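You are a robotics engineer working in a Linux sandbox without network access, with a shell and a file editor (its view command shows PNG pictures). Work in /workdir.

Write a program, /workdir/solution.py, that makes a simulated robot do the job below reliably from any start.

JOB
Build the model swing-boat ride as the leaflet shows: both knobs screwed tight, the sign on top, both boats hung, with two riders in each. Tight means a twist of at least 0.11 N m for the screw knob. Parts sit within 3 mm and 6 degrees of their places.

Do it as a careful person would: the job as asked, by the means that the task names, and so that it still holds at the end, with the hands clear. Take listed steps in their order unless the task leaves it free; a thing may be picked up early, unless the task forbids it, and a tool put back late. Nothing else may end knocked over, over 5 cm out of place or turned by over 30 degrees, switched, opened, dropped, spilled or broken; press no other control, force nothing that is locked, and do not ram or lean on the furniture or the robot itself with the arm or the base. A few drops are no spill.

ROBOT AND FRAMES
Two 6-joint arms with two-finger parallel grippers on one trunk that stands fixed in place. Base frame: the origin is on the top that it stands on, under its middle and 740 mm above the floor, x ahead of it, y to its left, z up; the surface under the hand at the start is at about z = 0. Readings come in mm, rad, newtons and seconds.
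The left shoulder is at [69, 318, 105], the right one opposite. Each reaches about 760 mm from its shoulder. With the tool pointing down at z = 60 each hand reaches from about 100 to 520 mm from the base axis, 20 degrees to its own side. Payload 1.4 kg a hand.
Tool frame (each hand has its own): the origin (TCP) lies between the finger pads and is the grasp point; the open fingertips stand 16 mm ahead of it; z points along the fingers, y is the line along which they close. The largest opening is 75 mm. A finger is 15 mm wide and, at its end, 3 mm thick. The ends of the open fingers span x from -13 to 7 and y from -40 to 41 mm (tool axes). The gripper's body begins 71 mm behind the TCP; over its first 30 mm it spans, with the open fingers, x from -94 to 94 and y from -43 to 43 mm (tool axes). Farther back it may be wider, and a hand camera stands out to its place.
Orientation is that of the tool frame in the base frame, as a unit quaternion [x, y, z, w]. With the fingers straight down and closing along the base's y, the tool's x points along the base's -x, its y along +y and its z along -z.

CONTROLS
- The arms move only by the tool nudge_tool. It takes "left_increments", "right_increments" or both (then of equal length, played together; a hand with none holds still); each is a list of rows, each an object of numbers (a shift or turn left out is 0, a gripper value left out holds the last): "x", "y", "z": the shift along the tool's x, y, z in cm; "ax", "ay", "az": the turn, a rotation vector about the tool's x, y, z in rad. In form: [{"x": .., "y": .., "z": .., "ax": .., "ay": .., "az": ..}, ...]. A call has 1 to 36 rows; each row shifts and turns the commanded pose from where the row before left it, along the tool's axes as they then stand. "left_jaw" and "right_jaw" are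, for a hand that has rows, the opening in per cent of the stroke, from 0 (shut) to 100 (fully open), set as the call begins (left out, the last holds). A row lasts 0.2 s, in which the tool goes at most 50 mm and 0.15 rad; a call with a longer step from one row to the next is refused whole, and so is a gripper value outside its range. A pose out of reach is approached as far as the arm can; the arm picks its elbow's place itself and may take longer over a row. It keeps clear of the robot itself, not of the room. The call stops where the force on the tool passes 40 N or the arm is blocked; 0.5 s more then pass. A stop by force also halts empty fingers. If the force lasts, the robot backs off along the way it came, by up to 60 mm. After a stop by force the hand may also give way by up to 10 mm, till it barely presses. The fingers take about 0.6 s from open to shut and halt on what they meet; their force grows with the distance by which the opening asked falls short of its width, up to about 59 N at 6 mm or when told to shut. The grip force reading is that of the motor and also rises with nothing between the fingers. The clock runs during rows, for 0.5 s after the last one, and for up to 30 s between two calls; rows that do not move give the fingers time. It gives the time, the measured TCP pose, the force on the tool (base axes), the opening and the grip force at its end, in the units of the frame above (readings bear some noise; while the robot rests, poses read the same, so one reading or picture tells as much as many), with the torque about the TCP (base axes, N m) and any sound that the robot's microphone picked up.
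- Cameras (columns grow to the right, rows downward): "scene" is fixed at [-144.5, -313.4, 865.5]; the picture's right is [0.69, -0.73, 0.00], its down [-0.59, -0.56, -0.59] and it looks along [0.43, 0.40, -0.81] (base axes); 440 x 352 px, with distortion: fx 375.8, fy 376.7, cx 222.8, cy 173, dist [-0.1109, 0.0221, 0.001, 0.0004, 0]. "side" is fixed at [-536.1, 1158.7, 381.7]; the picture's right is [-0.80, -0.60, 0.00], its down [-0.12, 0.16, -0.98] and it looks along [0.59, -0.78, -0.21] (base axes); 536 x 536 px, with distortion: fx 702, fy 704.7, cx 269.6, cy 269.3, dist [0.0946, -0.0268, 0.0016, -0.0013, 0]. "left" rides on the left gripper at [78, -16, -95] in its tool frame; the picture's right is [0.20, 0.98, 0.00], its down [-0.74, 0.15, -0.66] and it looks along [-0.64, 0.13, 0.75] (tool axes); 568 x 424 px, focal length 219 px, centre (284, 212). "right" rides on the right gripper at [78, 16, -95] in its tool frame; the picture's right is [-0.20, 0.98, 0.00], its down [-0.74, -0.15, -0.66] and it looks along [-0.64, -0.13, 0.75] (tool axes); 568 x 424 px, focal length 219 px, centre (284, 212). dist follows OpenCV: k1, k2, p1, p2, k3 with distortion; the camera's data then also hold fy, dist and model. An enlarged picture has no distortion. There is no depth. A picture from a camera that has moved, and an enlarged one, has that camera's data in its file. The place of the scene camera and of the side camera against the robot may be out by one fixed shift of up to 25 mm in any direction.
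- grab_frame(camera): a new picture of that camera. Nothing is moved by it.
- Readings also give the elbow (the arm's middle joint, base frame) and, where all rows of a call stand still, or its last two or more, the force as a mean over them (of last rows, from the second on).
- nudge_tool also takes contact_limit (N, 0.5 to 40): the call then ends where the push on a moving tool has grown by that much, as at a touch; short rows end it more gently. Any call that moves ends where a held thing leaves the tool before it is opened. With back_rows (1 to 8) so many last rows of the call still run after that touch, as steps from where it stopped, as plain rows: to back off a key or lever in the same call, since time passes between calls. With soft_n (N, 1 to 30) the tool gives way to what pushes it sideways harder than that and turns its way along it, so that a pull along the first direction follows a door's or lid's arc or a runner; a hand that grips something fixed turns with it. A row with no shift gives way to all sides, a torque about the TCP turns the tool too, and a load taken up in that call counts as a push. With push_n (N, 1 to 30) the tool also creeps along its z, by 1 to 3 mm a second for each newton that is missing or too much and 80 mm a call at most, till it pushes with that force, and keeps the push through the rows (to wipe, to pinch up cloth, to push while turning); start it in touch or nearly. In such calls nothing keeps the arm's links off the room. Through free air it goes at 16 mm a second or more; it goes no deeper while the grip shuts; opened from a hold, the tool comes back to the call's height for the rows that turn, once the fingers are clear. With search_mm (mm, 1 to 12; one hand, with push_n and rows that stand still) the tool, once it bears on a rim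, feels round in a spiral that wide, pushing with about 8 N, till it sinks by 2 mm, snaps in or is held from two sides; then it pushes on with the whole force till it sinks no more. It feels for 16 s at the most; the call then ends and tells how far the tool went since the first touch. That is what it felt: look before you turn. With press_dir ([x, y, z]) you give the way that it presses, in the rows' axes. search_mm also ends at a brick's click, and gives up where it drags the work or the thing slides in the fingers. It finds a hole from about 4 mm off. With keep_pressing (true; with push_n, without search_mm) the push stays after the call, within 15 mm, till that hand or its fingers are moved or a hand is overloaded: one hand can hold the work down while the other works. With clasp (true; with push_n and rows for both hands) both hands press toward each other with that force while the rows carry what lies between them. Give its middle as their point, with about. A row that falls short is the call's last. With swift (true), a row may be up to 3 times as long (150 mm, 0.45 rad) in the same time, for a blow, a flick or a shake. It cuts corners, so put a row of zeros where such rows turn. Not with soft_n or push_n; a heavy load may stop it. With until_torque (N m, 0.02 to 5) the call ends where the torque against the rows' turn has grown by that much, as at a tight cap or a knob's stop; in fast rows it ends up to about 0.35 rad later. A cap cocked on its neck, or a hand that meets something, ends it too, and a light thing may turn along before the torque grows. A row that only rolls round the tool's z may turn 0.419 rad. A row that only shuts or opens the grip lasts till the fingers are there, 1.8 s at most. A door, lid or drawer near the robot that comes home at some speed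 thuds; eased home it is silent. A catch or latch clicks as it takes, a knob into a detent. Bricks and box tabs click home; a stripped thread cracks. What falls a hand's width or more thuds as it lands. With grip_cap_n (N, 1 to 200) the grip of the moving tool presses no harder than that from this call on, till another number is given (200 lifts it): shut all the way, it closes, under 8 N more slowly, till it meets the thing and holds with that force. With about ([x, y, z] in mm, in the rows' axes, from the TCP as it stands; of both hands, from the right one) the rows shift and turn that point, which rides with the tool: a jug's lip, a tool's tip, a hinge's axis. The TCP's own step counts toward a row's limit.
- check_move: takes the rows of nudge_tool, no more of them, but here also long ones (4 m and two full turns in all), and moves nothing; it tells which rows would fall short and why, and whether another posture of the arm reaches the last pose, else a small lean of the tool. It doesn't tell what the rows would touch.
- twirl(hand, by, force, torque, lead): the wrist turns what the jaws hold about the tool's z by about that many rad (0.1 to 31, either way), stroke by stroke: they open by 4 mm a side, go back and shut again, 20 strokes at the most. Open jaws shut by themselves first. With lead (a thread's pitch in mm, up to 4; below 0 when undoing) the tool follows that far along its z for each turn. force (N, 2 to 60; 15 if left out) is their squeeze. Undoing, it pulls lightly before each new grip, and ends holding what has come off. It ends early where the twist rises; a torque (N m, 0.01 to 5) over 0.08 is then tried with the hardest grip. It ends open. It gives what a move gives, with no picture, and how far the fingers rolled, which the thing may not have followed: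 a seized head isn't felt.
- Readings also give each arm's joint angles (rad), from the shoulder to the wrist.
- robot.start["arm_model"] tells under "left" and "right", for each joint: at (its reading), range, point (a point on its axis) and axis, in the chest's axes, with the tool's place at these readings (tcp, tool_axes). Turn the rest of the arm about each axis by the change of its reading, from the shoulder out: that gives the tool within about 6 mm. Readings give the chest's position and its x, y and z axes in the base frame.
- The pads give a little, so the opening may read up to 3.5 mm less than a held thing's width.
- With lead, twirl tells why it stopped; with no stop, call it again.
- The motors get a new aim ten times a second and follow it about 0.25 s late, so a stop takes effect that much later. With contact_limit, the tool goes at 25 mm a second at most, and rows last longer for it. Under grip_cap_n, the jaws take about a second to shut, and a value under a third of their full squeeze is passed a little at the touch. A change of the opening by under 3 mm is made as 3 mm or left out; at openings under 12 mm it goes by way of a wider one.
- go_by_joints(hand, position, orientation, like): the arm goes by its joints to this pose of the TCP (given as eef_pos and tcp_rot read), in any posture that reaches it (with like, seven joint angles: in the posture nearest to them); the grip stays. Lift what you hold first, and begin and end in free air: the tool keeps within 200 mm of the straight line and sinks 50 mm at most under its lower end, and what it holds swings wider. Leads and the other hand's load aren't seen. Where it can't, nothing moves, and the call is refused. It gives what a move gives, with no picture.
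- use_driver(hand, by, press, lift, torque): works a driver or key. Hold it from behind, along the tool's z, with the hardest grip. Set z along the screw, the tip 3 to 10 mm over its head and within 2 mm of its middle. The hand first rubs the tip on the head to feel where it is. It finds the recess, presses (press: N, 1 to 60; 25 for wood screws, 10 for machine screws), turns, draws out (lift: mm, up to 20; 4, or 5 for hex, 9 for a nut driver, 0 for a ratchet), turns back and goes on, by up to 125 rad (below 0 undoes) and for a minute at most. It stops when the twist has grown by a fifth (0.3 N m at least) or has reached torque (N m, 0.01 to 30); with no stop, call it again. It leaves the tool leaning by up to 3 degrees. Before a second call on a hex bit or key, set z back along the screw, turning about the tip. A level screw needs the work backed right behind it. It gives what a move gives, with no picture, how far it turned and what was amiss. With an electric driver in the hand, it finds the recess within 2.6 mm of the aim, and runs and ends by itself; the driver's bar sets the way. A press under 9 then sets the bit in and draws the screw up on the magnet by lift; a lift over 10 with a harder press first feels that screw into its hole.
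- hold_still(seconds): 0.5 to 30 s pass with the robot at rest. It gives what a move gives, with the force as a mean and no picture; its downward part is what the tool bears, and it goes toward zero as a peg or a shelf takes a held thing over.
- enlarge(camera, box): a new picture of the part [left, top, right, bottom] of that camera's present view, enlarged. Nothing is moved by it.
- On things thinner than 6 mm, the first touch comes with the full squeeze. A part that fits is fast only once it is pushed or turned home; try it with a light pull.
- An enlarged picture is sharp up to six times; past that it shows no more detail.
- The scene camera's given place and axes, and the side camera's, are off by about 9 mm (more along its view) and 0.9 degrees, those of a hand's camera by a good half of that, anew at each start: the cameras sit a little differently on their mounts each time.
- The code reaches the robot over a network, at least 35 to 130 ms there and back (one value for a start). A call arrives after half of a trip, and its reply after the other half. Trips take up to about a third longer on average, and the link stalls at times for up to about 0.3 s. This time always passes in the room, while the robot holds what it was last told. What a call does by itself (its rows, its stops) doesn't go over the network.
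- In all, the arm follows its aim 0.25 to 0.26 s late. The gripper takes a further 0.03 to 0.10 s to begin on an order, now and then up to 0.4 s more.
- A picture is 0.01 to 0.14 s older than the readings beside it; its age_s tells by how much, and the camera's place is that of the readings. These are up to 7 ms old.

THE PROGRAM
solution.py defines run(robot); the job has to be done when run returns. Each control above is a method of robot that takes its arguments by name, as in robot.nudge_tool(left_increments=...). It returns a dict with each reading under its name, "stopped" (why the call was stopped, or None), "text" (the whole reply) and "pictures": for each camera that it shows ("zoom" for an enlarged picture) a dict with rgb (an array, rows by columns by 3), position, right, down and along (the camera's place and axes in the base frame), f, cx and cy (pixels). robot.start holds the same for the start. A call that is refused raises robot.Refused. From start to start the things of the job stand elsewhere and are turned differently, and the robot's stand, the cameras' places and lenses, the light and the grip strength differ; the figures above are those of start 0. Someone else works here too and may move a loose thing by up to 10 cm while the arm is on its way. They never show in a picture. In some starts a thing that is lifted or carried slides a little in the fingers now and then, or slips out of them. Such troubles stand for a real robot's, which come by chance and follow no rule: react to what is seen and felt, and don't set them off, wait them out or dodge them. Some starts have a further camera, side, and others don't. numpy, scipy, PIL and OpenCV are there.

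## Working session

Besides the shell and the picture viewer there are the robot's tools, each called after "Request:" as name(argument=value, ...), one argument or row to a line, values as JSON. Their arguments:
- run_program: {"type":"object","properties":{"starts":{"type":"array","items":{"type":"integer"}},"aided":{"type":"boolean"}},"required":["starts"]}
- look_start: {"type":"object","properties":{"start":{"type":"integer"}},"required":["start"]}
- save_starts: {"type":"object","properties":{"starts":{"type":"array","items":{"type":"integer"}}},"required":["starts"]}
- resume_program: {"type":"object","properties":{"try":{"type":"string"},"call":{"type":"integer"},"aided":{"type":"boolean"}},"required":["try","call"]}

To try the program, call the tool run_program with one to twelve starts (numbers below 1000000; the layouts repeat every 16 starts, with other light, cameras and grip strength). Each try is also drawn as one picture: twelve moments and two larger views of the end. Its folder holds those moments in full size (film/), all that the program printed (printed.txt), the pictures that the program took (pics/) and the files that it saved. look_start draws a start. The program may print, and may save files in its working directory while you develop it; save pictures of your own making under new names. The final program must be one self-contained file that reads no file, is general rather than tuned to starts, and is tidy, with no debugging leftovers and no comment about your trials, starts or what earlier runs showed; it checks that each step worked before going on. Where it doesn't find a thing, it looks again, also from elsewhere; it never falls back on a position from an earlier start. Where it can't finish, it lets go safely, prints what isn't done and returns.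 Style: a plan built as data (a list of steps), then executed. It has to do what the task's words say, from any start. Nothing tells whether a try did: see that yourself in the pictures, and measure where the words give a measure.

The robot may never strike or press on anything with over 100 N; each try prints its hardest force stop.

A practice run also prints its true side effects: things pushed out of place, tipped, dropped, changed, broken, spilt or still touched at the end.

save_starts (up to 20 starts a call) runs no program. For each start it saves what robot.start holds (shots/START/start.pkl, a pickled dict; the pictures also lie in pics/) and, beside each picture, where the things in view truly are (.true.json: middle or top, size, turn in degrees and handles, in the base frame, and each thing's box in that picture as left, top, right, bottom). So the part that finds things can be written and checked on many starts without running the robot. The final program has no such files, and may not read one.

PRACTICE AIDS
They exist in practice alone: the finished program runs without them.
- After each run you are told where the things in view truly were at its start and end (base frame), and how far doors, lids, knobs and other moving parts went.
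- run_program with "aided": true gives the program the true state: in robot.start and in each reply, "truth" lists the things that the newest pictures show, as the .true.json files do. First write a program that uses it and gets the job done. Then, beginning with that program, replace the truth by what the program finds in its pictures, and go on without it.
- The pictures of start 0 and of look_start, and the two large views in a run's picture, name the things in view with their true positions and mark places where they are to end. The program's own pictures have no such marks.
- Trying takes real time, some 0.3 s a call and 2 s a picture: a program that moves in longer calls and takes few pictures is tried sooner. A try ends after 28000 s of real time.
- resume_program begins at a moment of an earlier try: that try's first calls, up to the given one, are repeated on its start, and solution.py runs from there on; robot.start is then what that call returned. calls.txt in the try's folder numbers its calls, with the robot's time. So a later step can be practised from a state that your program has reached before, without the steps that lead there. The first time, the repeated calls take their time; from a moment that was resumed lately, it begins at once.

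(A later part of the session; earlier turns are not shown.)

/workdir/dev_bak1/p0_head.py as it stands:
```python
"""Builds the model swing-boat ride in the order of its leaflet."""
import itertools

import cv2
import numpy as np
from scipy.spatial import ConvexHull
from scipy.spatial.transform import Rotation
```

```bash
cd /workdir/dev; ls; wc -l p*.py devlib.py; cat build.sh; cat p0_head.py p1_geom.py
```

```text
b1.py
build.sh
bundle.py
c1.py
c10.py
c2.py
c3.py
c4.py
c5.py
c6.py
c7.py
c8.py
c9.py
d1.py
d2.py
d3.py
devlib.py
e1.py
e2.py
e3.py
e4.py
e5.py
f1.py
f2.py
g.py
g1.py
k1.py
k2.py
k3.py
kin.py
ld.py
lp.py
m1.py
meas.py
meas2.py
mont.py
off.py
p0_head.py
p1_geom.py
p2_vision.py
p3_kin.py
p4_parts.py
p5_track.py
p6_arm.py
p7_plan.py
p8_act.py
p8a_find.py
p8b_scout.py
p9_steps.py
p9a_build.py
shapes_dev.py
t1.py
t2.py
t3.py
x1.py
x10.py
x11.py
x12.py
x13.py
x14.py
x15.py
x16.py
x17.py
x2.py
x3.py
x4.py
x5.py
x6.py
x7.py
x8.py
x9.py
xj.py
xlib.py
   10 p0_head.py
  164 p1_geom.py
  139 p2_vision.py
   83 p3_kin.py
   68 p4_parts.py
  143 p5_track.py
  140 p6_arm.py
  138 p7_plan.py
   98 p8_act.py
  179 p8a_find.py
  113 p8b_scout.py
  105 p9_steps.py
  101 p9a_build.py
   67 devlib.py
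 1548 total
#!/bin/bash
# build.sh TAIL  : dev build
cd /workdir/dev; cat p[0-9]*_*.py devlib.py "$@" > ../solution.py; python3 -m py_compile ../solution.py
"""Builds the model swing-boat ride in the order of its leaflet."""
import contextlib
import itertools

import cv2
import numpy as np
from scipy.spatial import ConvexHull
from scipy.spatial.transform import Rotation


# ---------------------------------------------------------------- geometry

X, Y, Z = np.eye(3)


def unit(v):
    return v / np.maximum(np.linalg.norm(v, axis=-1, keepdims=True), 1e-12)


def turn(vector):
    """Rotation matrix of a rotation vector (rad)."""
    return cv2.Rodrigues(np.asarray(vector, float))[0]


def turn_of(matrix):
    """Rotation vector (rad) of a rotation matrix."""
    return Rotation.from_matrix(matrix[:3, :3]).as_rotvec()


def pose(position=(0, 0, 0), rotation=None):
    T = np.eye(4)
    T[:3, 3] = position
    if rotation is not None:
        T[:3, :3] = rotation
    return T


def shift(x=0.0, y=0.0, z=0.0):
    return pose((x, y, z))


def spin(axis, degrees):
    return pose(rotation=turn(axis * np.radians(degrees)))


def inverse(T):
    return pose(-T[:3, :3].T @ T[:3, 3], T[:3, :3].T)


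def apply(T, points):
    return np.asarray(points, float) @ T[:3, :3].T + T[:3, 3]


def small(step):
    """Pose of six numbers: a shift (mm) and a rotation vector (rad)."""
    return pose(step[:3], turn(step[3:]))


def gap(A, B):
    """Shift and rotation vector, in the common frame's axes, that take pose A to pose B."""
    return np.r_[B[:3, 3] - A[:3, 3], turn_of(B[:3, :3] @ A[:3, :3].T)]


def between(A, B, part):
    step = gap(A, B) * part
    return pose(A[:3, 3] + step[:3], turn(step[3:]) @ A[:3, :3])


def heading(T):
    return np.degrees(np.arctan2(T[1, 0], T[0, 0]))


def lean(T):
    return np.degrees(np.arccos(np.clip(T[2, 2], -1, 1)))


class Solid:
    """A convex piece of one colour."""

    def __init__(self, points, colour):
        points = np.asarray(points, float)
        hull = ConvexHull(points)
        _, first, face = np.unique(hull.equations.round(5) + 0.0, axis=0, return_index=True, return_inverse=True)
        self.planes, self.colour = hull.equations[first], colour
        self.corners, self.triangles = points[hull.vertices], points[hull.simplices]
        self.normals = hull.equations[:, :3]
        self.middle = (self.corners.min(0) + self.corners.max(0)) / 2
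        self.radius = np.linalg.norm(self.corners - self.middle, axis=1).max()
        face = face.ravel()
        self.edges = [(points[a], points[b], self.planes[face[i], :3], self.planes[face[j], :3])
                      for i, corners in enumerate(hull.simplices)
                      for k, j in enumerate(hull.neighbors[i]) if i < j and face[i] != face[j]
                      for a, b in [np.delete(corners, k)]]

    def depth(self, points):
        """How far outside (above 0) or inside (below 0) the points lie."""
        return (points @ self.planes[:, :3].T + self.planes[:, 3]).max(1)

    def hit(self, origin, rays):
        """Distance along each unit ray to the piece, inf where it misses."""
        found = np.full(len(rays), np.inf)
        to_middle = self.middle - origin
        near = np.flatnonzero(to_middle @ to_middle - np.maximum(rays @ to_middle, 0) ** 2 < self.radius ** 2)
        if len(near):
            slope = rays[near] @ self.planes[:, :3].T
            reach = -(self.planes[:, :3] @ origin + self.planes[:, 3]) / np.where(abs(slope) < 1e-9, 1e-9, slope)
            enter = np.where(slope < -1e-9, reach, 0).max(1)
            leave = np.where(slope < -1e-9, np.inf, reach).min(1)
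            found[near] = np.where(enter < leave, enter, np.inf)
        return found


def box(x, y, z, colour):
    return Solid([(a, b, c) for a in x for b in y for c in z], colour)


def slab(outline, axis, half, colour):
    """An outline (across, up), thickened along the x (0) or y (1) axis."""
    return Solid([(s, a, up) if axis == 0 else (a, s, up) for a, up in outline for s in (-half, half)], colour)


def circle(radius, count=24):
    angle = (np.arange(count) + 0.5) * 2 * np.pi / count
    return radius * (1 + (np.pi / count) ** 2 / 3) * np.c_[np.cos(angle), np.sin(angle)]


def lathe(profile, colour, axis=2, count=24):
    """A turned piece from (radius, height) pairs, round the z (2) or x (0) axis."""
    return Solid([(a, b, h) if axis == 2 else (h, a, b) for r, h in profile for a, b in circle(r, count)], colour)


def oblong(half_x, half_y):
    return np.array([(-half_x, -half_y), (half_x, -half_y), (half_x, half_y), (-half_x, half_y)], float)


class Shape:
    """A thing's solids and the rims of its holes, with points spread along all their edges."""

    def __init__(self, solids, rims=(), spacing=1.5):
        self.solids = solids
        rows = []
        for index, solid in enumerate(solids):
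            rows += [(a, b, m, n, index, False) for a, b, m, n in solid.edges]
        for index, outline, height in rims:
            loop = np.c_[outline, np.full(len(outline), height)]
            rows += [(a, b, Z, unit(np.cross(Z, b - a)), index, True) for a, b in zip(loop, np.roll(loop, -1, 0))]
        counts = [max(1, round(np.linalg.norm(row[1] - row[0]) / spacing)) for row in rows]
        start, end, first, second, owner, rim = (np.repeat(np.array(column), counts, axis=0) for column in zip(*rows))
        points = start + (end - start) * np.concatenate([(np.arange(n) + 0.5) / n for n in counts])[:, None]
        free = np.all([solid.depth(points) > -0.2 for solid in solids], axis=0)
        self.points, self.tangents = points[free], unit(end - start)[free]
        self.first, self.second, self.owner, self.rim = first[free], second[free], owner[free], rim[free]
        self.corners = np.vstack([solid.corners for solid in solids])
        self.low, self.high = self.corners.min(0), self.corners.max(0)
        self.middle = (self.low + self.high) / 2
        self.radius = np.linalg.norm(self.corners - self.middle, axis=1).max()
        self.planes = np.vstack([solid.planes for solid in solids])
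        self.firsts = np.cumsum([0] + [len(solid.planes) for solid in solids[:-1]])
        probes = np.vstack([self.corners, self.points])
        self.probes = probes[np.unique(probes // 2.5, axis=0, return_index=True)[1]]

    def distance(self, points, cap):
        """How far the nearest of the points is from the shape, up to the cap; below 0 inside."""
        near = points[np.all((points > self.low - cap) & (points < self.high + cap), axis=1)]
        if not len(near):
            return cap
        return min(cap, np.maximum.reduceat(near @ self.planes[:, :3].T + self.planes[:, 3], self.firsts, axis=1).min())


def apart(first, A, second, B, cap):
    """Distance between two shapes at the poses A and B, up to the cap."""
    T = inverse(A) @ B
    cap = first.distance(apply(T, second.probes), cap)
    return second.distance(apply(inverse(T), first.probes), cap) if cap > 0 else cap
```

```bash
cd /workdir/dev; cat p2_vision.py p3_kin.py
```

```text
# ---------------------------------------------------------------- seeing

# Colour: hue range (degrees), saturation range and brightness range.
COLOURS = {
    "green": ((95, 175), (0.2, 2), (0.08, 2)),
    "lawn": ((46, 175), (0.19, 2), (0.08, 2)),
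    "red": ((-20, 11), (0.36, 2), (0.15, 2)),
    "yellow": ((38, 68), (0.33, 2), (0.35, 2)),
    "orange": ((10, 31), (0.61, 2), (0.33, 2)),
    "blue": ((-155, -110), (0.3, 2), (0.12, 2)),
    "wood": ((16, 40), (0.29, 0.66), (0.15, 2)),
    "white": ((-999, 999), (-1, 0.26), (0.47, 2)),
    "dark": ((-999, 999), (-1, 2), (-1, 0.36)),
    "finger": ((-999, 999), (-1, 0.3), (-1, 0.55)),
}
SOFTNESS = (5.0, 0.12, 0.15)
GREY = np.array([1.05, 1.0, 0.945])


def likeness(rgb, colour):
    """How well (0 to 1) pixels, as floats from 0 to 1, match a named colour."""
    hsv = cv2.cvtColor(rgb, cv2.COLOR_RGB2HSV)
    hsv[..., 0] = (hsv[..., 0] + 180) % 360 - 180
    if colour in ("orange", "wood"):
        hsv[..., 1] *= 1 + 0.035 * np.clip(27 - hsv[..., 0], 0, 9)
    match = 1.0
    for k, (low, high) in enumerate(COLOURS[colour]):
        match = match * np.clip(0.5 + np.minimum(hsv[..., k] - low, high - hsv[..., k]) / SOFTNESS[k], 0, 1)
    return match


def camera_pose(data):
    return pose(data["position"], Rotation.from_matrix(np.c_[data["right"], data["down"], data["along"]]).as_matrix())


class Picture:
    """An undistorted picture; points are given in the camera's frame (right, down, along)."""

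    def __init__(self, data, camera):
        self.rgb, self.camera = (data["rgb"] * camera.gains / 255).astype(np.float32), camera
        self.f, self.centre = data["f"], np.array([data["cx"], data["cy"]]) - 0.5
        self.size = np.array(self.rgb.shape[1::-1])

    def project(self, points):
        return points[..., :2] / np.maximum(points[..., 2:], 1e-3) * self.f + self.centre

    def rays(self, pixels):
        return unit(np.c_[(pixels - self.centre) / self.f, np.ones(len(pixels))])

    def holds(self, pixels, margin=0):
        return np.all((pixels >= margin) & (pixels <= self.size - 1 - margin), axis=-1)

    def sample(self, pixels):
        pixels = pixels.astype(np.float32)
        return cv2.remap(self.rgb, pixels[..., 0], pixels[..., 1], cv2.INTER_LINEAR, borderMode=cv2.BORDER_REPLICATE)


def cast(rays, scene):
    """Distance to, and colour of, what each ray from the camera meets first; scene lists (shape, pose)."""
    nearest, colour = np.full(len(rays), np.inf), np.full(len(rays), "", dtype="U8")
    for shape, T in scene:
        middle = apply(T, shape.middle)
        near = np.flatnonzero(middle @ middle - np.maximum(rays @ middle, 0) ** 2 < shape.radius ** 2)
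        if len(near):
            origin, local = inverse(T)[:3, 3], rays[near] @ T[:3, :3]
            for solid in shape.solids:
                distance = solid.hit(origin, local)
                first = distance < nearest[near]
                nearest[near[first]], colour[near[first]] = distance[first], solid.colour
    return nearest, colour


def outline(picture, shape, T, scene, most=220):
    """Edge points of a shape that should show in the picture: indices, and outward normals in it."""
    view = shape.points - inverse(T)[:3, 3]
    facing = np.sum(view * shape.first, 1), np.sum(view * shape.second, 1)
    index = np.flatnonzero(np.where(shape.rim, facing[0] < -0.15 * np.linalg.norm(view, axis=1),
                                    facing[0] * facing[1] < 0))
    points = apply(T, shape.points[index])
    pixels = picture.project(points)
    keep = (points[:, 2] > 15) & picture.holds(pixels, 4)
    keep &= np.array([solid.colour in COLOURS for solid in shape.solids])[shape.owner[index]]
    index, points, pixels = index[keep], points[keep], pixels[keep]
    if not len(index):
        return index, pixels
    ahead = picture.project(points + 0.1 * shape.tangents[index] @ T[:3, :3].T) - pixels
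    normals = unit(ahead[:, ::-1] * [1, -1])
    outward = np.where(shape.rim[index, None], shape.second[index], shape.first[index] + shape.second[index])
    middles = apply(T, np.array([solid.middle for solid in shape.solids])[shape.owner[index]])
    inner = np.where(shape.rim[index, None], points - 0.1 * outward @ T[:3, :3].T, points + 0.01 * (middles - points))
    normals *= np.where(np.sum((picture.project(inner) - pixels) * normals, 1) > 0, -1, 1)[:, None]
    cell = np.c_[pixels // 2.5, np.round(normals)].astype(int)
    pick = np.sort(np.unique(cell, axis=0, return_index=True)[1])
    pick = pick[np.linspace(0, len(pick) - 1, min(len(pick), 2 * most)).astype(int)]
    index, points, pixels, normals = index[pick], points[pick], pixels[pick], normals[pick]

    distance = np.linalg.norm(points, axis=1)
    own = np.array([solid.colour for solid in shape.solids])[shape.owner[index]]
    depth, colour = cast(picture.rays(np.vstack([pixels - 1.5 * normals, pixels + 2.5 * normals])), scene)
    (inside, outside), (near, far) = colour.reshape(2, -1), depth.reshape(2, -1)
    slack = np.where(shape.rim[index], 3 + 20 * distance / picture.f, 0)
    keep = (inside == own) & (cast(unit(points), scene)[0] > distance - 1.5)
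    keep &= np.where(shape.rim[index], (outside == own) & (np.minimum(near, far) > distance - slack),
                     (outside != own) & (far > distance - 6))
    pick = np.flatnonzero(keep)
    pick = pick[np.linspace(0, len(pick) - 1, min(len(pick), most)).astype(int)]
    return index[pick], normals[pick]


def find_edges(picture, pixels, normals, colours, rims, reach):
    """Searches along each normal for the thing's edge: offsets (px) and how clear each edge is (0 to 1)."""
    band = 3
    offsets = np.arange(-reach - band - 1, reach + band + 2)
    line = pixels[:, None] + offsets[None, :, None] * normals[:, None]
    across = (normals[:, ::-1] * [1, -1])[:, None]
    rgb = sum(picture.sample(line + side * across) for side in (-1, 0, 1)) / np.float32(3)
    level = np.zeros(rgb.shape[:2])
    for colour in set(colours):
        level[colours == colour] = likeness(rgb[colours == colour], colour)
    total, light = np.cumsum(level, 1), np.cumsum(rgb[..., 1] + 0.02, 1)
    at = np.arange(band + 1, len(offsets) - band - 1)
    within, beyond = (total[:, at - 1] - total[:, at - band - 1]) / band, (total[:, at + band] - total[:, at]) / band
    brightening = (light[:, at + band] - light[:, at]) / (light[:, at - 1] - light[:, at - band - 1])
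    step = np.where(rims[:, None], np.clip(3 - 3 * brightening, 0, 1) * within, within - beyond)
    step = np.where((colours == "finger")[:, None], np.clip(3 - 3 / brightening, 0, 1) * within, step)
    step = np.where((colours == "white")[:, None], np.maximum(step, np.clip(5 - 5 * brightening, 0, 1) * within), step)
    slope = np.zeros(rgb.shape[:2])
    slope[:, 1:-1] = np.linalg.norm(rgb[:, 2:] - rgb[:, :-2], axis=2)
    clear = np.maximum(step, 0) * np.clip(slope[:, at] / 0.15, 0, 1)
    clear *= picture.holds(line[:, at], 2)
    score = clear * (1 + slope[:, at]) * np.exp(-0.5 * (offsets[at] / (reach + 1)) ** 2)
    rows, best = np.arange(len(pixels)), score.argmax(1)
    around = at[best, None] + np.arange(-1, 2)
    peak = np.take_along_axis(around, slope[rows[:, None], around].argmax(1)[:, None], 1)[:, 0]
    before, top, after = (slope[rows, peak + k] for k in (-1, 0, 1))
    fine = np.clip(0.5 * (after - before) / np.maximum(2 * top - before - after, 1e-3), -0.7, 0.7)
    return offsets[peak] + fine, clear[rows, best]


# ---------------------------------------------------------------- the arms' kinematics

JOINTS = [0, 1, 3, 4, 5, 6]
DOWN = np.diag([-1.0, 1.0, -1.0, 1.0])


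def tool_pose(position, azimuth, tilt):
    """Fingers closing level, leaning from straight down toward the azimuth by the tilt (degrees)."""
    return pose(position) @ spin(Z, azimuth) @ spin(Y, -tilt) @ DOWN


def wrap(angle):
    return (angle + np.pi) % (2 * np.pi) - np.pi


class Kinematics:
    """One arm as its motors read it: a turning base, three parallel hinges and a two-joint wrist."""

    def __init__(self, model, chest):
        self.at = np.array(model["at"])[JOINTS]
        self.low, self.high = np.array(model["range"])[JOINTS].T
        self.points = np.array(model["point"])[JOINTS] + chest
        self.axes = unit(np.array(model["axis"])[JOINTS])
        self.tool = pose(np.add(model["tcp"], chest), Rotation.from_matrix(np.transpose(model["tool_axes"])).as_matrix())
        self.crosses = np.cross(self.axes[:, None], -np.eye(3))
        along = np.linalg.lstsq(np.c_[self.axes[4], -self.axes[5]], self.points[5] - self.points[4], rcond=None)[0]
        wrist = self.points[4] + along[0] * self.axes[4]
        self.wrist = apply(inverse(self.tool), wrist)
        self.roll_axis, self.bend_axis = self.axes[5] @ self.tool[:3, :3], self.axes[4] @ self.tool[:3, :3]
        out = np.cross(self.axes[1], Z)
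        self.azimuth = np.arctan2(out[1], out[0])
        flat = lambda v: v @ out + 1j * v[..., 2]
        chain = flat(np.vstack([self.points[1:4], wrist]) - self.points[0])
        self.shoulder, self.links = chain[0], np.diff(chain)
        self.bend_way = np.sign(np.cross(self.axes[4], self.axes[5]) @ self.axes[1])
        self.roll_way = flat(self.axes[5])
        self.bend = np.arcsin(self.axes[5] @ self.axes[1])
        self.bend_flat = flat(self.axes[4])

    def forward(self, q):
        """The tool's pose, and each joint's axis and point."""
        angle = (q - self.at)[:, None, None]
        turns = np.eye(3) + np.sin(angle) * self.crosses + (1 - np.cos(angle)) * self.crosses @ self.crosses
        R, t, axes, points = np.eye(3), np.zeros(3), np.zeros((6, 3)), np.zeros((6, 3))
        for j in range(6):
            axes[j], points[j] = R @ self.axes[j], R @ self.points[j] + t
            R = R @ turns[j]
            t = points[j] - R @ self.points[j]
        return pose(t, R) @ self.tool, axes, points

    def jacobian(self, q, point=None, on_tool=(0, 0, 0)):
        """Shift of a point riding on the tool, and the tool's turn, for each joint's turn."""
        T, axes, points = self.forward(q)
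        return np.vstack([np.cross(axes, (apply(T, on_tool) if point is None else point) - points).T, axes.T])

    def solve(self, T):
        """Joint angles for a tool pose, elbow up; None where the arm is too short."""
        wrist = apply(T, self.wrist) - self.points[0]
        azimuth = np.arctan2(wrist[1], wrist[0])
        out = np.array([np.cos(azimuth), np.sin(azimuth), 0])
        side, roll_axis = np.cross(Z, out), T[:3, :3] @ self.roll_axis
        pitch = (roll_axis @ out + 1j * roll_axis[2]) / self.roll_way
        pitch /= abs(pitch) + 1e-12
        span = wrist @ out + 1j * wrist[2] - pitch * self.links[2] - self.shoulder
        upper, fore = abs(self.links[:2])
        cosine = (abs(span) ** 2 + upper ** 2 - fore ** 2) / (2 * abs(span) * upper)
        if abs(cosine) > 1:
            return None
        elbow = upper * span / abs(span) * np.exp(1j * np.arccos(cosine))
        hinges = np.diff(np.r_[0, -np.angle([elbow / self.links[0], (span - elbow) / self.links[1], pitch])])
        bend_axis = (pitch * self.bend_flat).real * out + (pitch * self.bend_flat).imag * Z
        carried = T[:3, :3] @ self.bend_axis
        change = np.r_[(azimuth - self.azimuth) * self.axes[0, 2], hinges,
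                       (np.arcsin(np.clip(roll_axis @ side, -1, 1)) - self.bend) * self.bend_way,
                       np.arctan2(np.cross(bend_axis, carried) @ roll_axis, bend_axis @ carried)]
        middle = (self.low + self.high) / 2
        return middle + wrap(self.at + change - middle)

    def room(self, q):
        """How far (rad) the joints are from their ends."""
        return -1.0 if q is None else float(np.minimum(q - self.low, self.high - q).min())
```

```bash
cd /workdir/dev; cat p4_parts.py p5_track.py
```

```text
# ---------------------------------------------------------------- the kit and the gripper (mm)

BASE_TOP, BOARD_TOP = 22.0, 20.0
SLOT_X, TENON_DEPTH = 100.0, 14.0
SHOULDER, STUD_TOP, BEAM_HALF = 135.0, 156.0, 6.0
TAB_DEPTH, HANGER_X, PIVOT = 11.0, 50.0, 107.0
DECK, SEAT_Y, SEAT_DEPTH = 21.8, 29.0, 15.0
SIDES = (-1, 1)


def mirrored(half_outline):
    return [(side * a, up) for side in SIDES for a, up in half_outline]


def kit_shapes():
    frame = [slab(mirrored([(56.3, 0), (52, 11.8)]), 0, 5.8, "red"),
             slab(mirrored([(14.3, 112), (11.8, SHOULDER)]), 0, 5.8, "red"),
             box((-5.8, 5.8), (-30, 30), (-TENON_DEPTH, 0), "tenon"),
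             box((-3.7, 3.7), (-26, 26), (56.3, 64), "yellow"),
             lathe([(3, SHOULDER), (3, STUD_TOP - 1), (2, STUD_TOP)], "brass", count=12)]
    frame += [slab([(s * 52, 11.8), (s * 40.5, 11.8), (s * 2.8, 112), (s * 14.3, 112)], 0, 5.8, "red") for s in SIDES]
    beam = [box((-20, 20), (-9, 9), (-BEAM_HALF, BEAM_HALF), "yellow")]
    beam += [box((s * 88.2, s * 112), (-11, 11), (-BEAM_HALF, BEAM_HALF), "yellow") for s in SIDES]
    beam += [lathe([(5, s * 20), (5, s * 88.2)], "yellow", 0) for s in SIDES]
    beam += [lathe([(7.8, s * x - 0.9), (7.8, s * x + 0.9)], "green", 0) for s in SIDES for x in (41.2, 59.2)]
    boat = [slab(mirrored([(28.2, 0), (43.9, 9), (49.1, DECK)]), 0, 14.8, "orange")]
    boat += [slab([(s * 43, DECK), (s * 49.1, DECK), (s * 51.8, 28.5)], 0, 14.8, "orange") for s in SIDES]
    boat += [slab(piece, 0, 3.8, "white") for piece in (
        [(-3, DECK), (3, DECK), (3, 48.7), (-3, 51.2)], [(3, 48.7), (-3, 51.2), (12, 71), (18.2, 69)],
        [(12, 71), (18.2, 69), (18.2, 103.5), (12, 103.5)],
        [(18.2, 103.5), (12, 103.5), (0, 117.2), (0, 135.4), (12.1, 131.4)],
        [(-17.9, 103.5), (-11, 103.5), (0, 117.2), (0, 135.4), (-12.1, 131.4)])]
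    knob = [lathe([(12.9, 6.7), (13.1, 11.4), (13.1, 20.3), (10.1, 24.8)], "blue"),
            lathe([(10.1, 24.8), (5.5, 27.4), (1, 28.4)], "yellow"), lathe([(9, 0), (9, 6.7)], "brass")]
    rider = [lathe([(8.8, 0), (8.8, 19.4), (3.6, 23.5)], "blue"), lathe([(4, 23.5), (7, 28), (7, 33)], "skin"),
             lathe([(7.5, 33), (7.5, 36), (4, 38.5), (1, 39)], "dark")]
    sign = [slab(mirrored([(34, 0), (34, 26), (17.9, 32.9)]) + [(0, 36)], 1, 3, "white"),
            box((-12, 12), (-3, 3), (-TAB_DEPTH, 0), "tenon")]
    return {
        "board": Shape([box((-120, 120), (-140, 140), (0, BOARD_TOP), "wood")]),
        "base": Shape([box((-125, 125), (-65, 65), (0, BASE_TOP), "lawn")],
                      [(0, oblong(6.35, 30.5) + [s * SLOT_X, 0], BASE_TOP) for s in SIDES]),
        "frame": Shape(frame),
        "beam": Shape(beam, [(0, oblong(12.6, 3.6), BEAM_HALF)]
                      + [(k + 1, circle(3.7, 16) + [s * SLOT_X, 0], BEAM_HALF) for k, s in enumerate(SIDES)]),
        "boat": Shape(boat, [(0, circle(9.5) + [0, s * SEAT_Y], DECK) for s in SIDES]),
        "knob": Shape(knob), "rider": Shape(rider), "sign": Shape(sign),
    }


def finger_shape(side):
    """One finger, its pad at y = 0. A cut gives z, then x, inner y and outer y at its two edges."""
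    cuts = [(15.8, -3.9, 0, 2, 6.1, 0, 2.7), (12, -8.4, 0, 4.4, 6.4, -0.2, 3.5), (-10.6, -28.2, 0.7, 6.1, 6.4, 0.6, 7.4),
            (-23.7, -42, 1.6, 10.1, 6.7, 1.4, 12.4), (-46.6, -77.4, 5, 14, 6.8, 2.7, 21.9), (-62, -94, 5, 20, 7, 3, 27)]
    rings = [[(x, side * y, cut[0]) for x, *ys in (cut[1:4], cut[4:]) for y in ys] for cut in cuts]
    return Shape([Solid(a + b, "finger" if a[0][2] > -40 else "steel") for a, b in zip(rings, rings[1:])], spacing=2)


def palm_shape():
    motor = Solid([(x - 44.5, y, z) for x, y in circle(33, 12) for z in (-87, -200)], "steel")
    return Shape([box((-94, 8), (-45, 45), (-90, -60), "steel"), motor,
                  box((-20, 65), (-25, 25), (-134, -112), "steel")], spacing=8)


def camera_shape():
    return Shape([box((-20, 20), (-20, 20), (-34, -1), "steel")], spacing=8)


# ---------------------------------------------------------------- what the robot believes

def adjoint(T):
    """Takes a small shift and turn in T's own axes to the same motion in the outer frame."""
    A = np.zeros((6, 6))
    A[:3, :3] = A[3:, 3:] = T[:3, :3]
    A[:3, 3:] = np.cross(T[:3, 3], T[:3, :3].T).T
    return A


def spread(x=0.0, y=0.0, z=0.0, about_x=0.0, about_y=0.0, about_z=0.0):
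    """Standard deviations of a pose, given in mm and degrees."""
    return np.r_[x, y, z, np.radians([about_x, about_y, about_z])]


class Body:
    """Something that rides on a parent (or the table); its pose's error is six entries of the world's state."""

    def __init__(self, world, kind, shape, parent, local, doubt):
        self.world, self.kind, self.shape, self.parent, self.local = world, kind, shape, parent, local
        self.slots, self.found, self.sightings = world.grow(doubt), True, 0
        world.bodies.append(self)

    @property
    def pose(self):
        own = self.local @ small(self.world.state[self.slots])
        return own if self.parent is None else self.parent.pose @ own

    def motions(self):
        """How each entry of the state moves this body."""
        G = np.zeros((6, len(self.world.state))) if self.parent is None else self.parent.motions()
        G[:, self.slots] += adjoint(self.pose)
        return G

    def loosen(self, doubt, frame=None):
        """Adds doubt, given in the axes of a frame (the body's own if left out)."""
        A = np.diag(doubt) if frame is None else adjoint(inverse(self.pose) @ frame) * doubt
        self.world.doubt[self.slots, self.slots] += A @ A.T

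    def put(self, parent, T, doubt, frame=None):
        """From now on the body rides on this parent; it stands at T."""
        self.parent, self.local = parent, T if parent is None else inverse(parent.pose) @ T
        self.world.doubt[self.slots, :] = self.world.doubt[:, self.slots] = 0
        self.loosen(doubt, frame)

    def rides_on(self, other):
        return self is other or (self.parent is not None and self.parent.rides_on(other))


class World:
    """Poses of all things and the errors of both arms, kept in one Kalman filter."""

    def __init__(self):
        self.state, self.doubt, self.bodies = np.zeros(0), np.zeros((0, 0)), []

    def grow(self, doubt):
        slots = slice(len(self.state), len(self.state) + len(doubt))
        self.state, self.doubt = np.r_[self.state, np.zeros(len(doubt))], np.pad(self.doubt, (0, len(doubt)))
        self.doubt[slots, slots] = np.diag(np.square(doubt))
        return slots

    def save(self):
        return self.state.copy(), self.doubt.copy(), [(body.parent, body.local, body.found) for body in self.bodies]

    def restore(self, saved):
        self.state, self.doubt = saved[0].copy(), saved[1].copy()
        for body, standing in zip(self.bodies, saved[2]):
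            body.parent, body.local, body.found = standing

    def scene(self, camera):
        view = inverse(camera)
        return [(body.shape, view @ body.pose) for body in self.bodies if body.shape and body.found]

    def levers(self, picture, body, points, normals):
        """Edge points in the picture, and how far each moves along its normal for a small motion of the body."""
        C, points = picture.camera.pose, apply(body.pose, points)
        seen = apply(inverse(C), points)
        push = np.c_[normals, -np.sum(normals * seen[:, :2], 1) / seen[:, 2]] * picture.f / seen[:, 2:] @ C[:3, :3].T
        return picture.project(seen), np.c_[push, np.cross(points, push)], picture.f / seen[:, 2]

    def anchor(self, picture, body, T, blur):
        """Moves the state so that the body shows in the picture as one at T now would, within the blur (mm)."""
        corners = np.repeat(list(itertools.product(*zip(body.shape.low, body.shape.high))), 2, axis=0)
        normals, prior = np.tile(np.eye(2), (8, 1)), self.state.copy()
        wanted = picture.project(apply(inverse(picture.camera.pose) @ T, corners))
        for _ in range(3):
            pixels, levers, scale = self.levers(picture, body, corners, normals)
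            H = levers @ (body.motions() - picture.camera.motions())
            gain = self.doubt @ H.T @ np.linalg.inv(H @ self.doubt @ H.T + np.diag((2 * blur * scale) ** 2))
            self.state = prior + gain @ (np.sum((wanted - pixels) * normals, 1) + H @ (self.state - prior))
        self.doubt = self.doubt - gain @ H @ self.doubt

    def fit(self, pictures, bodies):
        """Moves the state till the bodies' outlines lie on the pictures' edges; gives each body's match."""
        prior, doubt, match = self.state.copy(), self.doubt, {}
        reaches, outlines = {}, {}
        for stage in range(7):
            scenes = {picture: self.scene(picture.camera.pose) for picture in pictures}
            sightings, last = [], stage > 0
            for picture, body in itertools.product(pictures, bodies):
                key = picture, body
                if reaches.get(key, np.inf) > 7:
                    outlines[key] = outline(picture, body.shape, inverse(picture.camera.pose) @ body.pose, scenes[picture])
                index, normals = outlines[key]
                if len(index) < 8:
                    reaches[key] = 8 if stage < 2 else 0
                    continue
                G = body.motions() - picture.camera.motions()
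                pixels, levers, scale = self.levers(picture, body, body.shape.points[index], normals)
                wander = np.sqrt(np.percentile(np.sum(levers @ (G @ doubt @ G.T) * levers, 1), 80))
                reach = int(np.clip(max(3 * wander + 1, 0.4 * reaches.get(key, 0)), 3, 45))
                reaches[key], last = reach, last and reach <= max(4, 0.8 * scale.mean())
                if reach > 1.2 * body.shape.radius * scale.mean():
                    continue
                colours = np.array([solid.colour for solid in body.shape.solids])[body.shape.owner[index]]
                offsets, clear = find_edges(picture, pixels, normals, colours, body.shape.rim[index], reach)
                noise = np.hypot(max(0.4, reach / 7), 0.2 * scale)
                weight = clear * (clear > 0.25) * min(1, 30 / len(index)) / noise ** 2
                sightings.append((picture, body, index, normals, pixels + offsets[:, None] * normals, weight, noise, clear))
            for _ in range(3):
                information, pull, match = np.zeros_like(doubt), np.zeros_like(prior), {}
                for picture, body, index, normals, edges, weight, noise, clear in sightings:
                    G = body.motions() - picture.camera.motions()
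                    pixels, levers, scale = self.levers(picture, body, body.shape.points[index], normals)
                    miss = np.sum((edges - pixels) * normals, 1)
                    trust = weight / (1 + (miss / (2 * noise)) ** 2)
                    swelling = trust / (trust.sum() + 1 / (0.3 ** 2 + (0.2 * scale.mean()) ** 2))
                    weighted = (levers - swelling @ levers).T * trust
                    information += G.T @ (weighted @ levers) @ G
                    pull += G.T @ (weighted @ miss)
                    close = (clear > 0.25) & (abs(miss) < np.maximum(1.2, 0.7 * scale))
                    match[body] = np.add(match.get(body, (0, 0)), (close.sum(), len(close)))
                doubt = np.linalg.solve(np.eye(len(prior)) + self.doubt @ information, self.doubt)
                self.state = prior + doubt @ (pull + information @ (self.state - prior))
            if last:
                break
        self.doubt = (doubt + doubt.T) / 2
        for body in self.bodies:
            body.local = body.local @ small(self.state[body.slots])
            self.state[body.slots] = 0
        return {body: good / count for body, (good, count) in match.items()}
```

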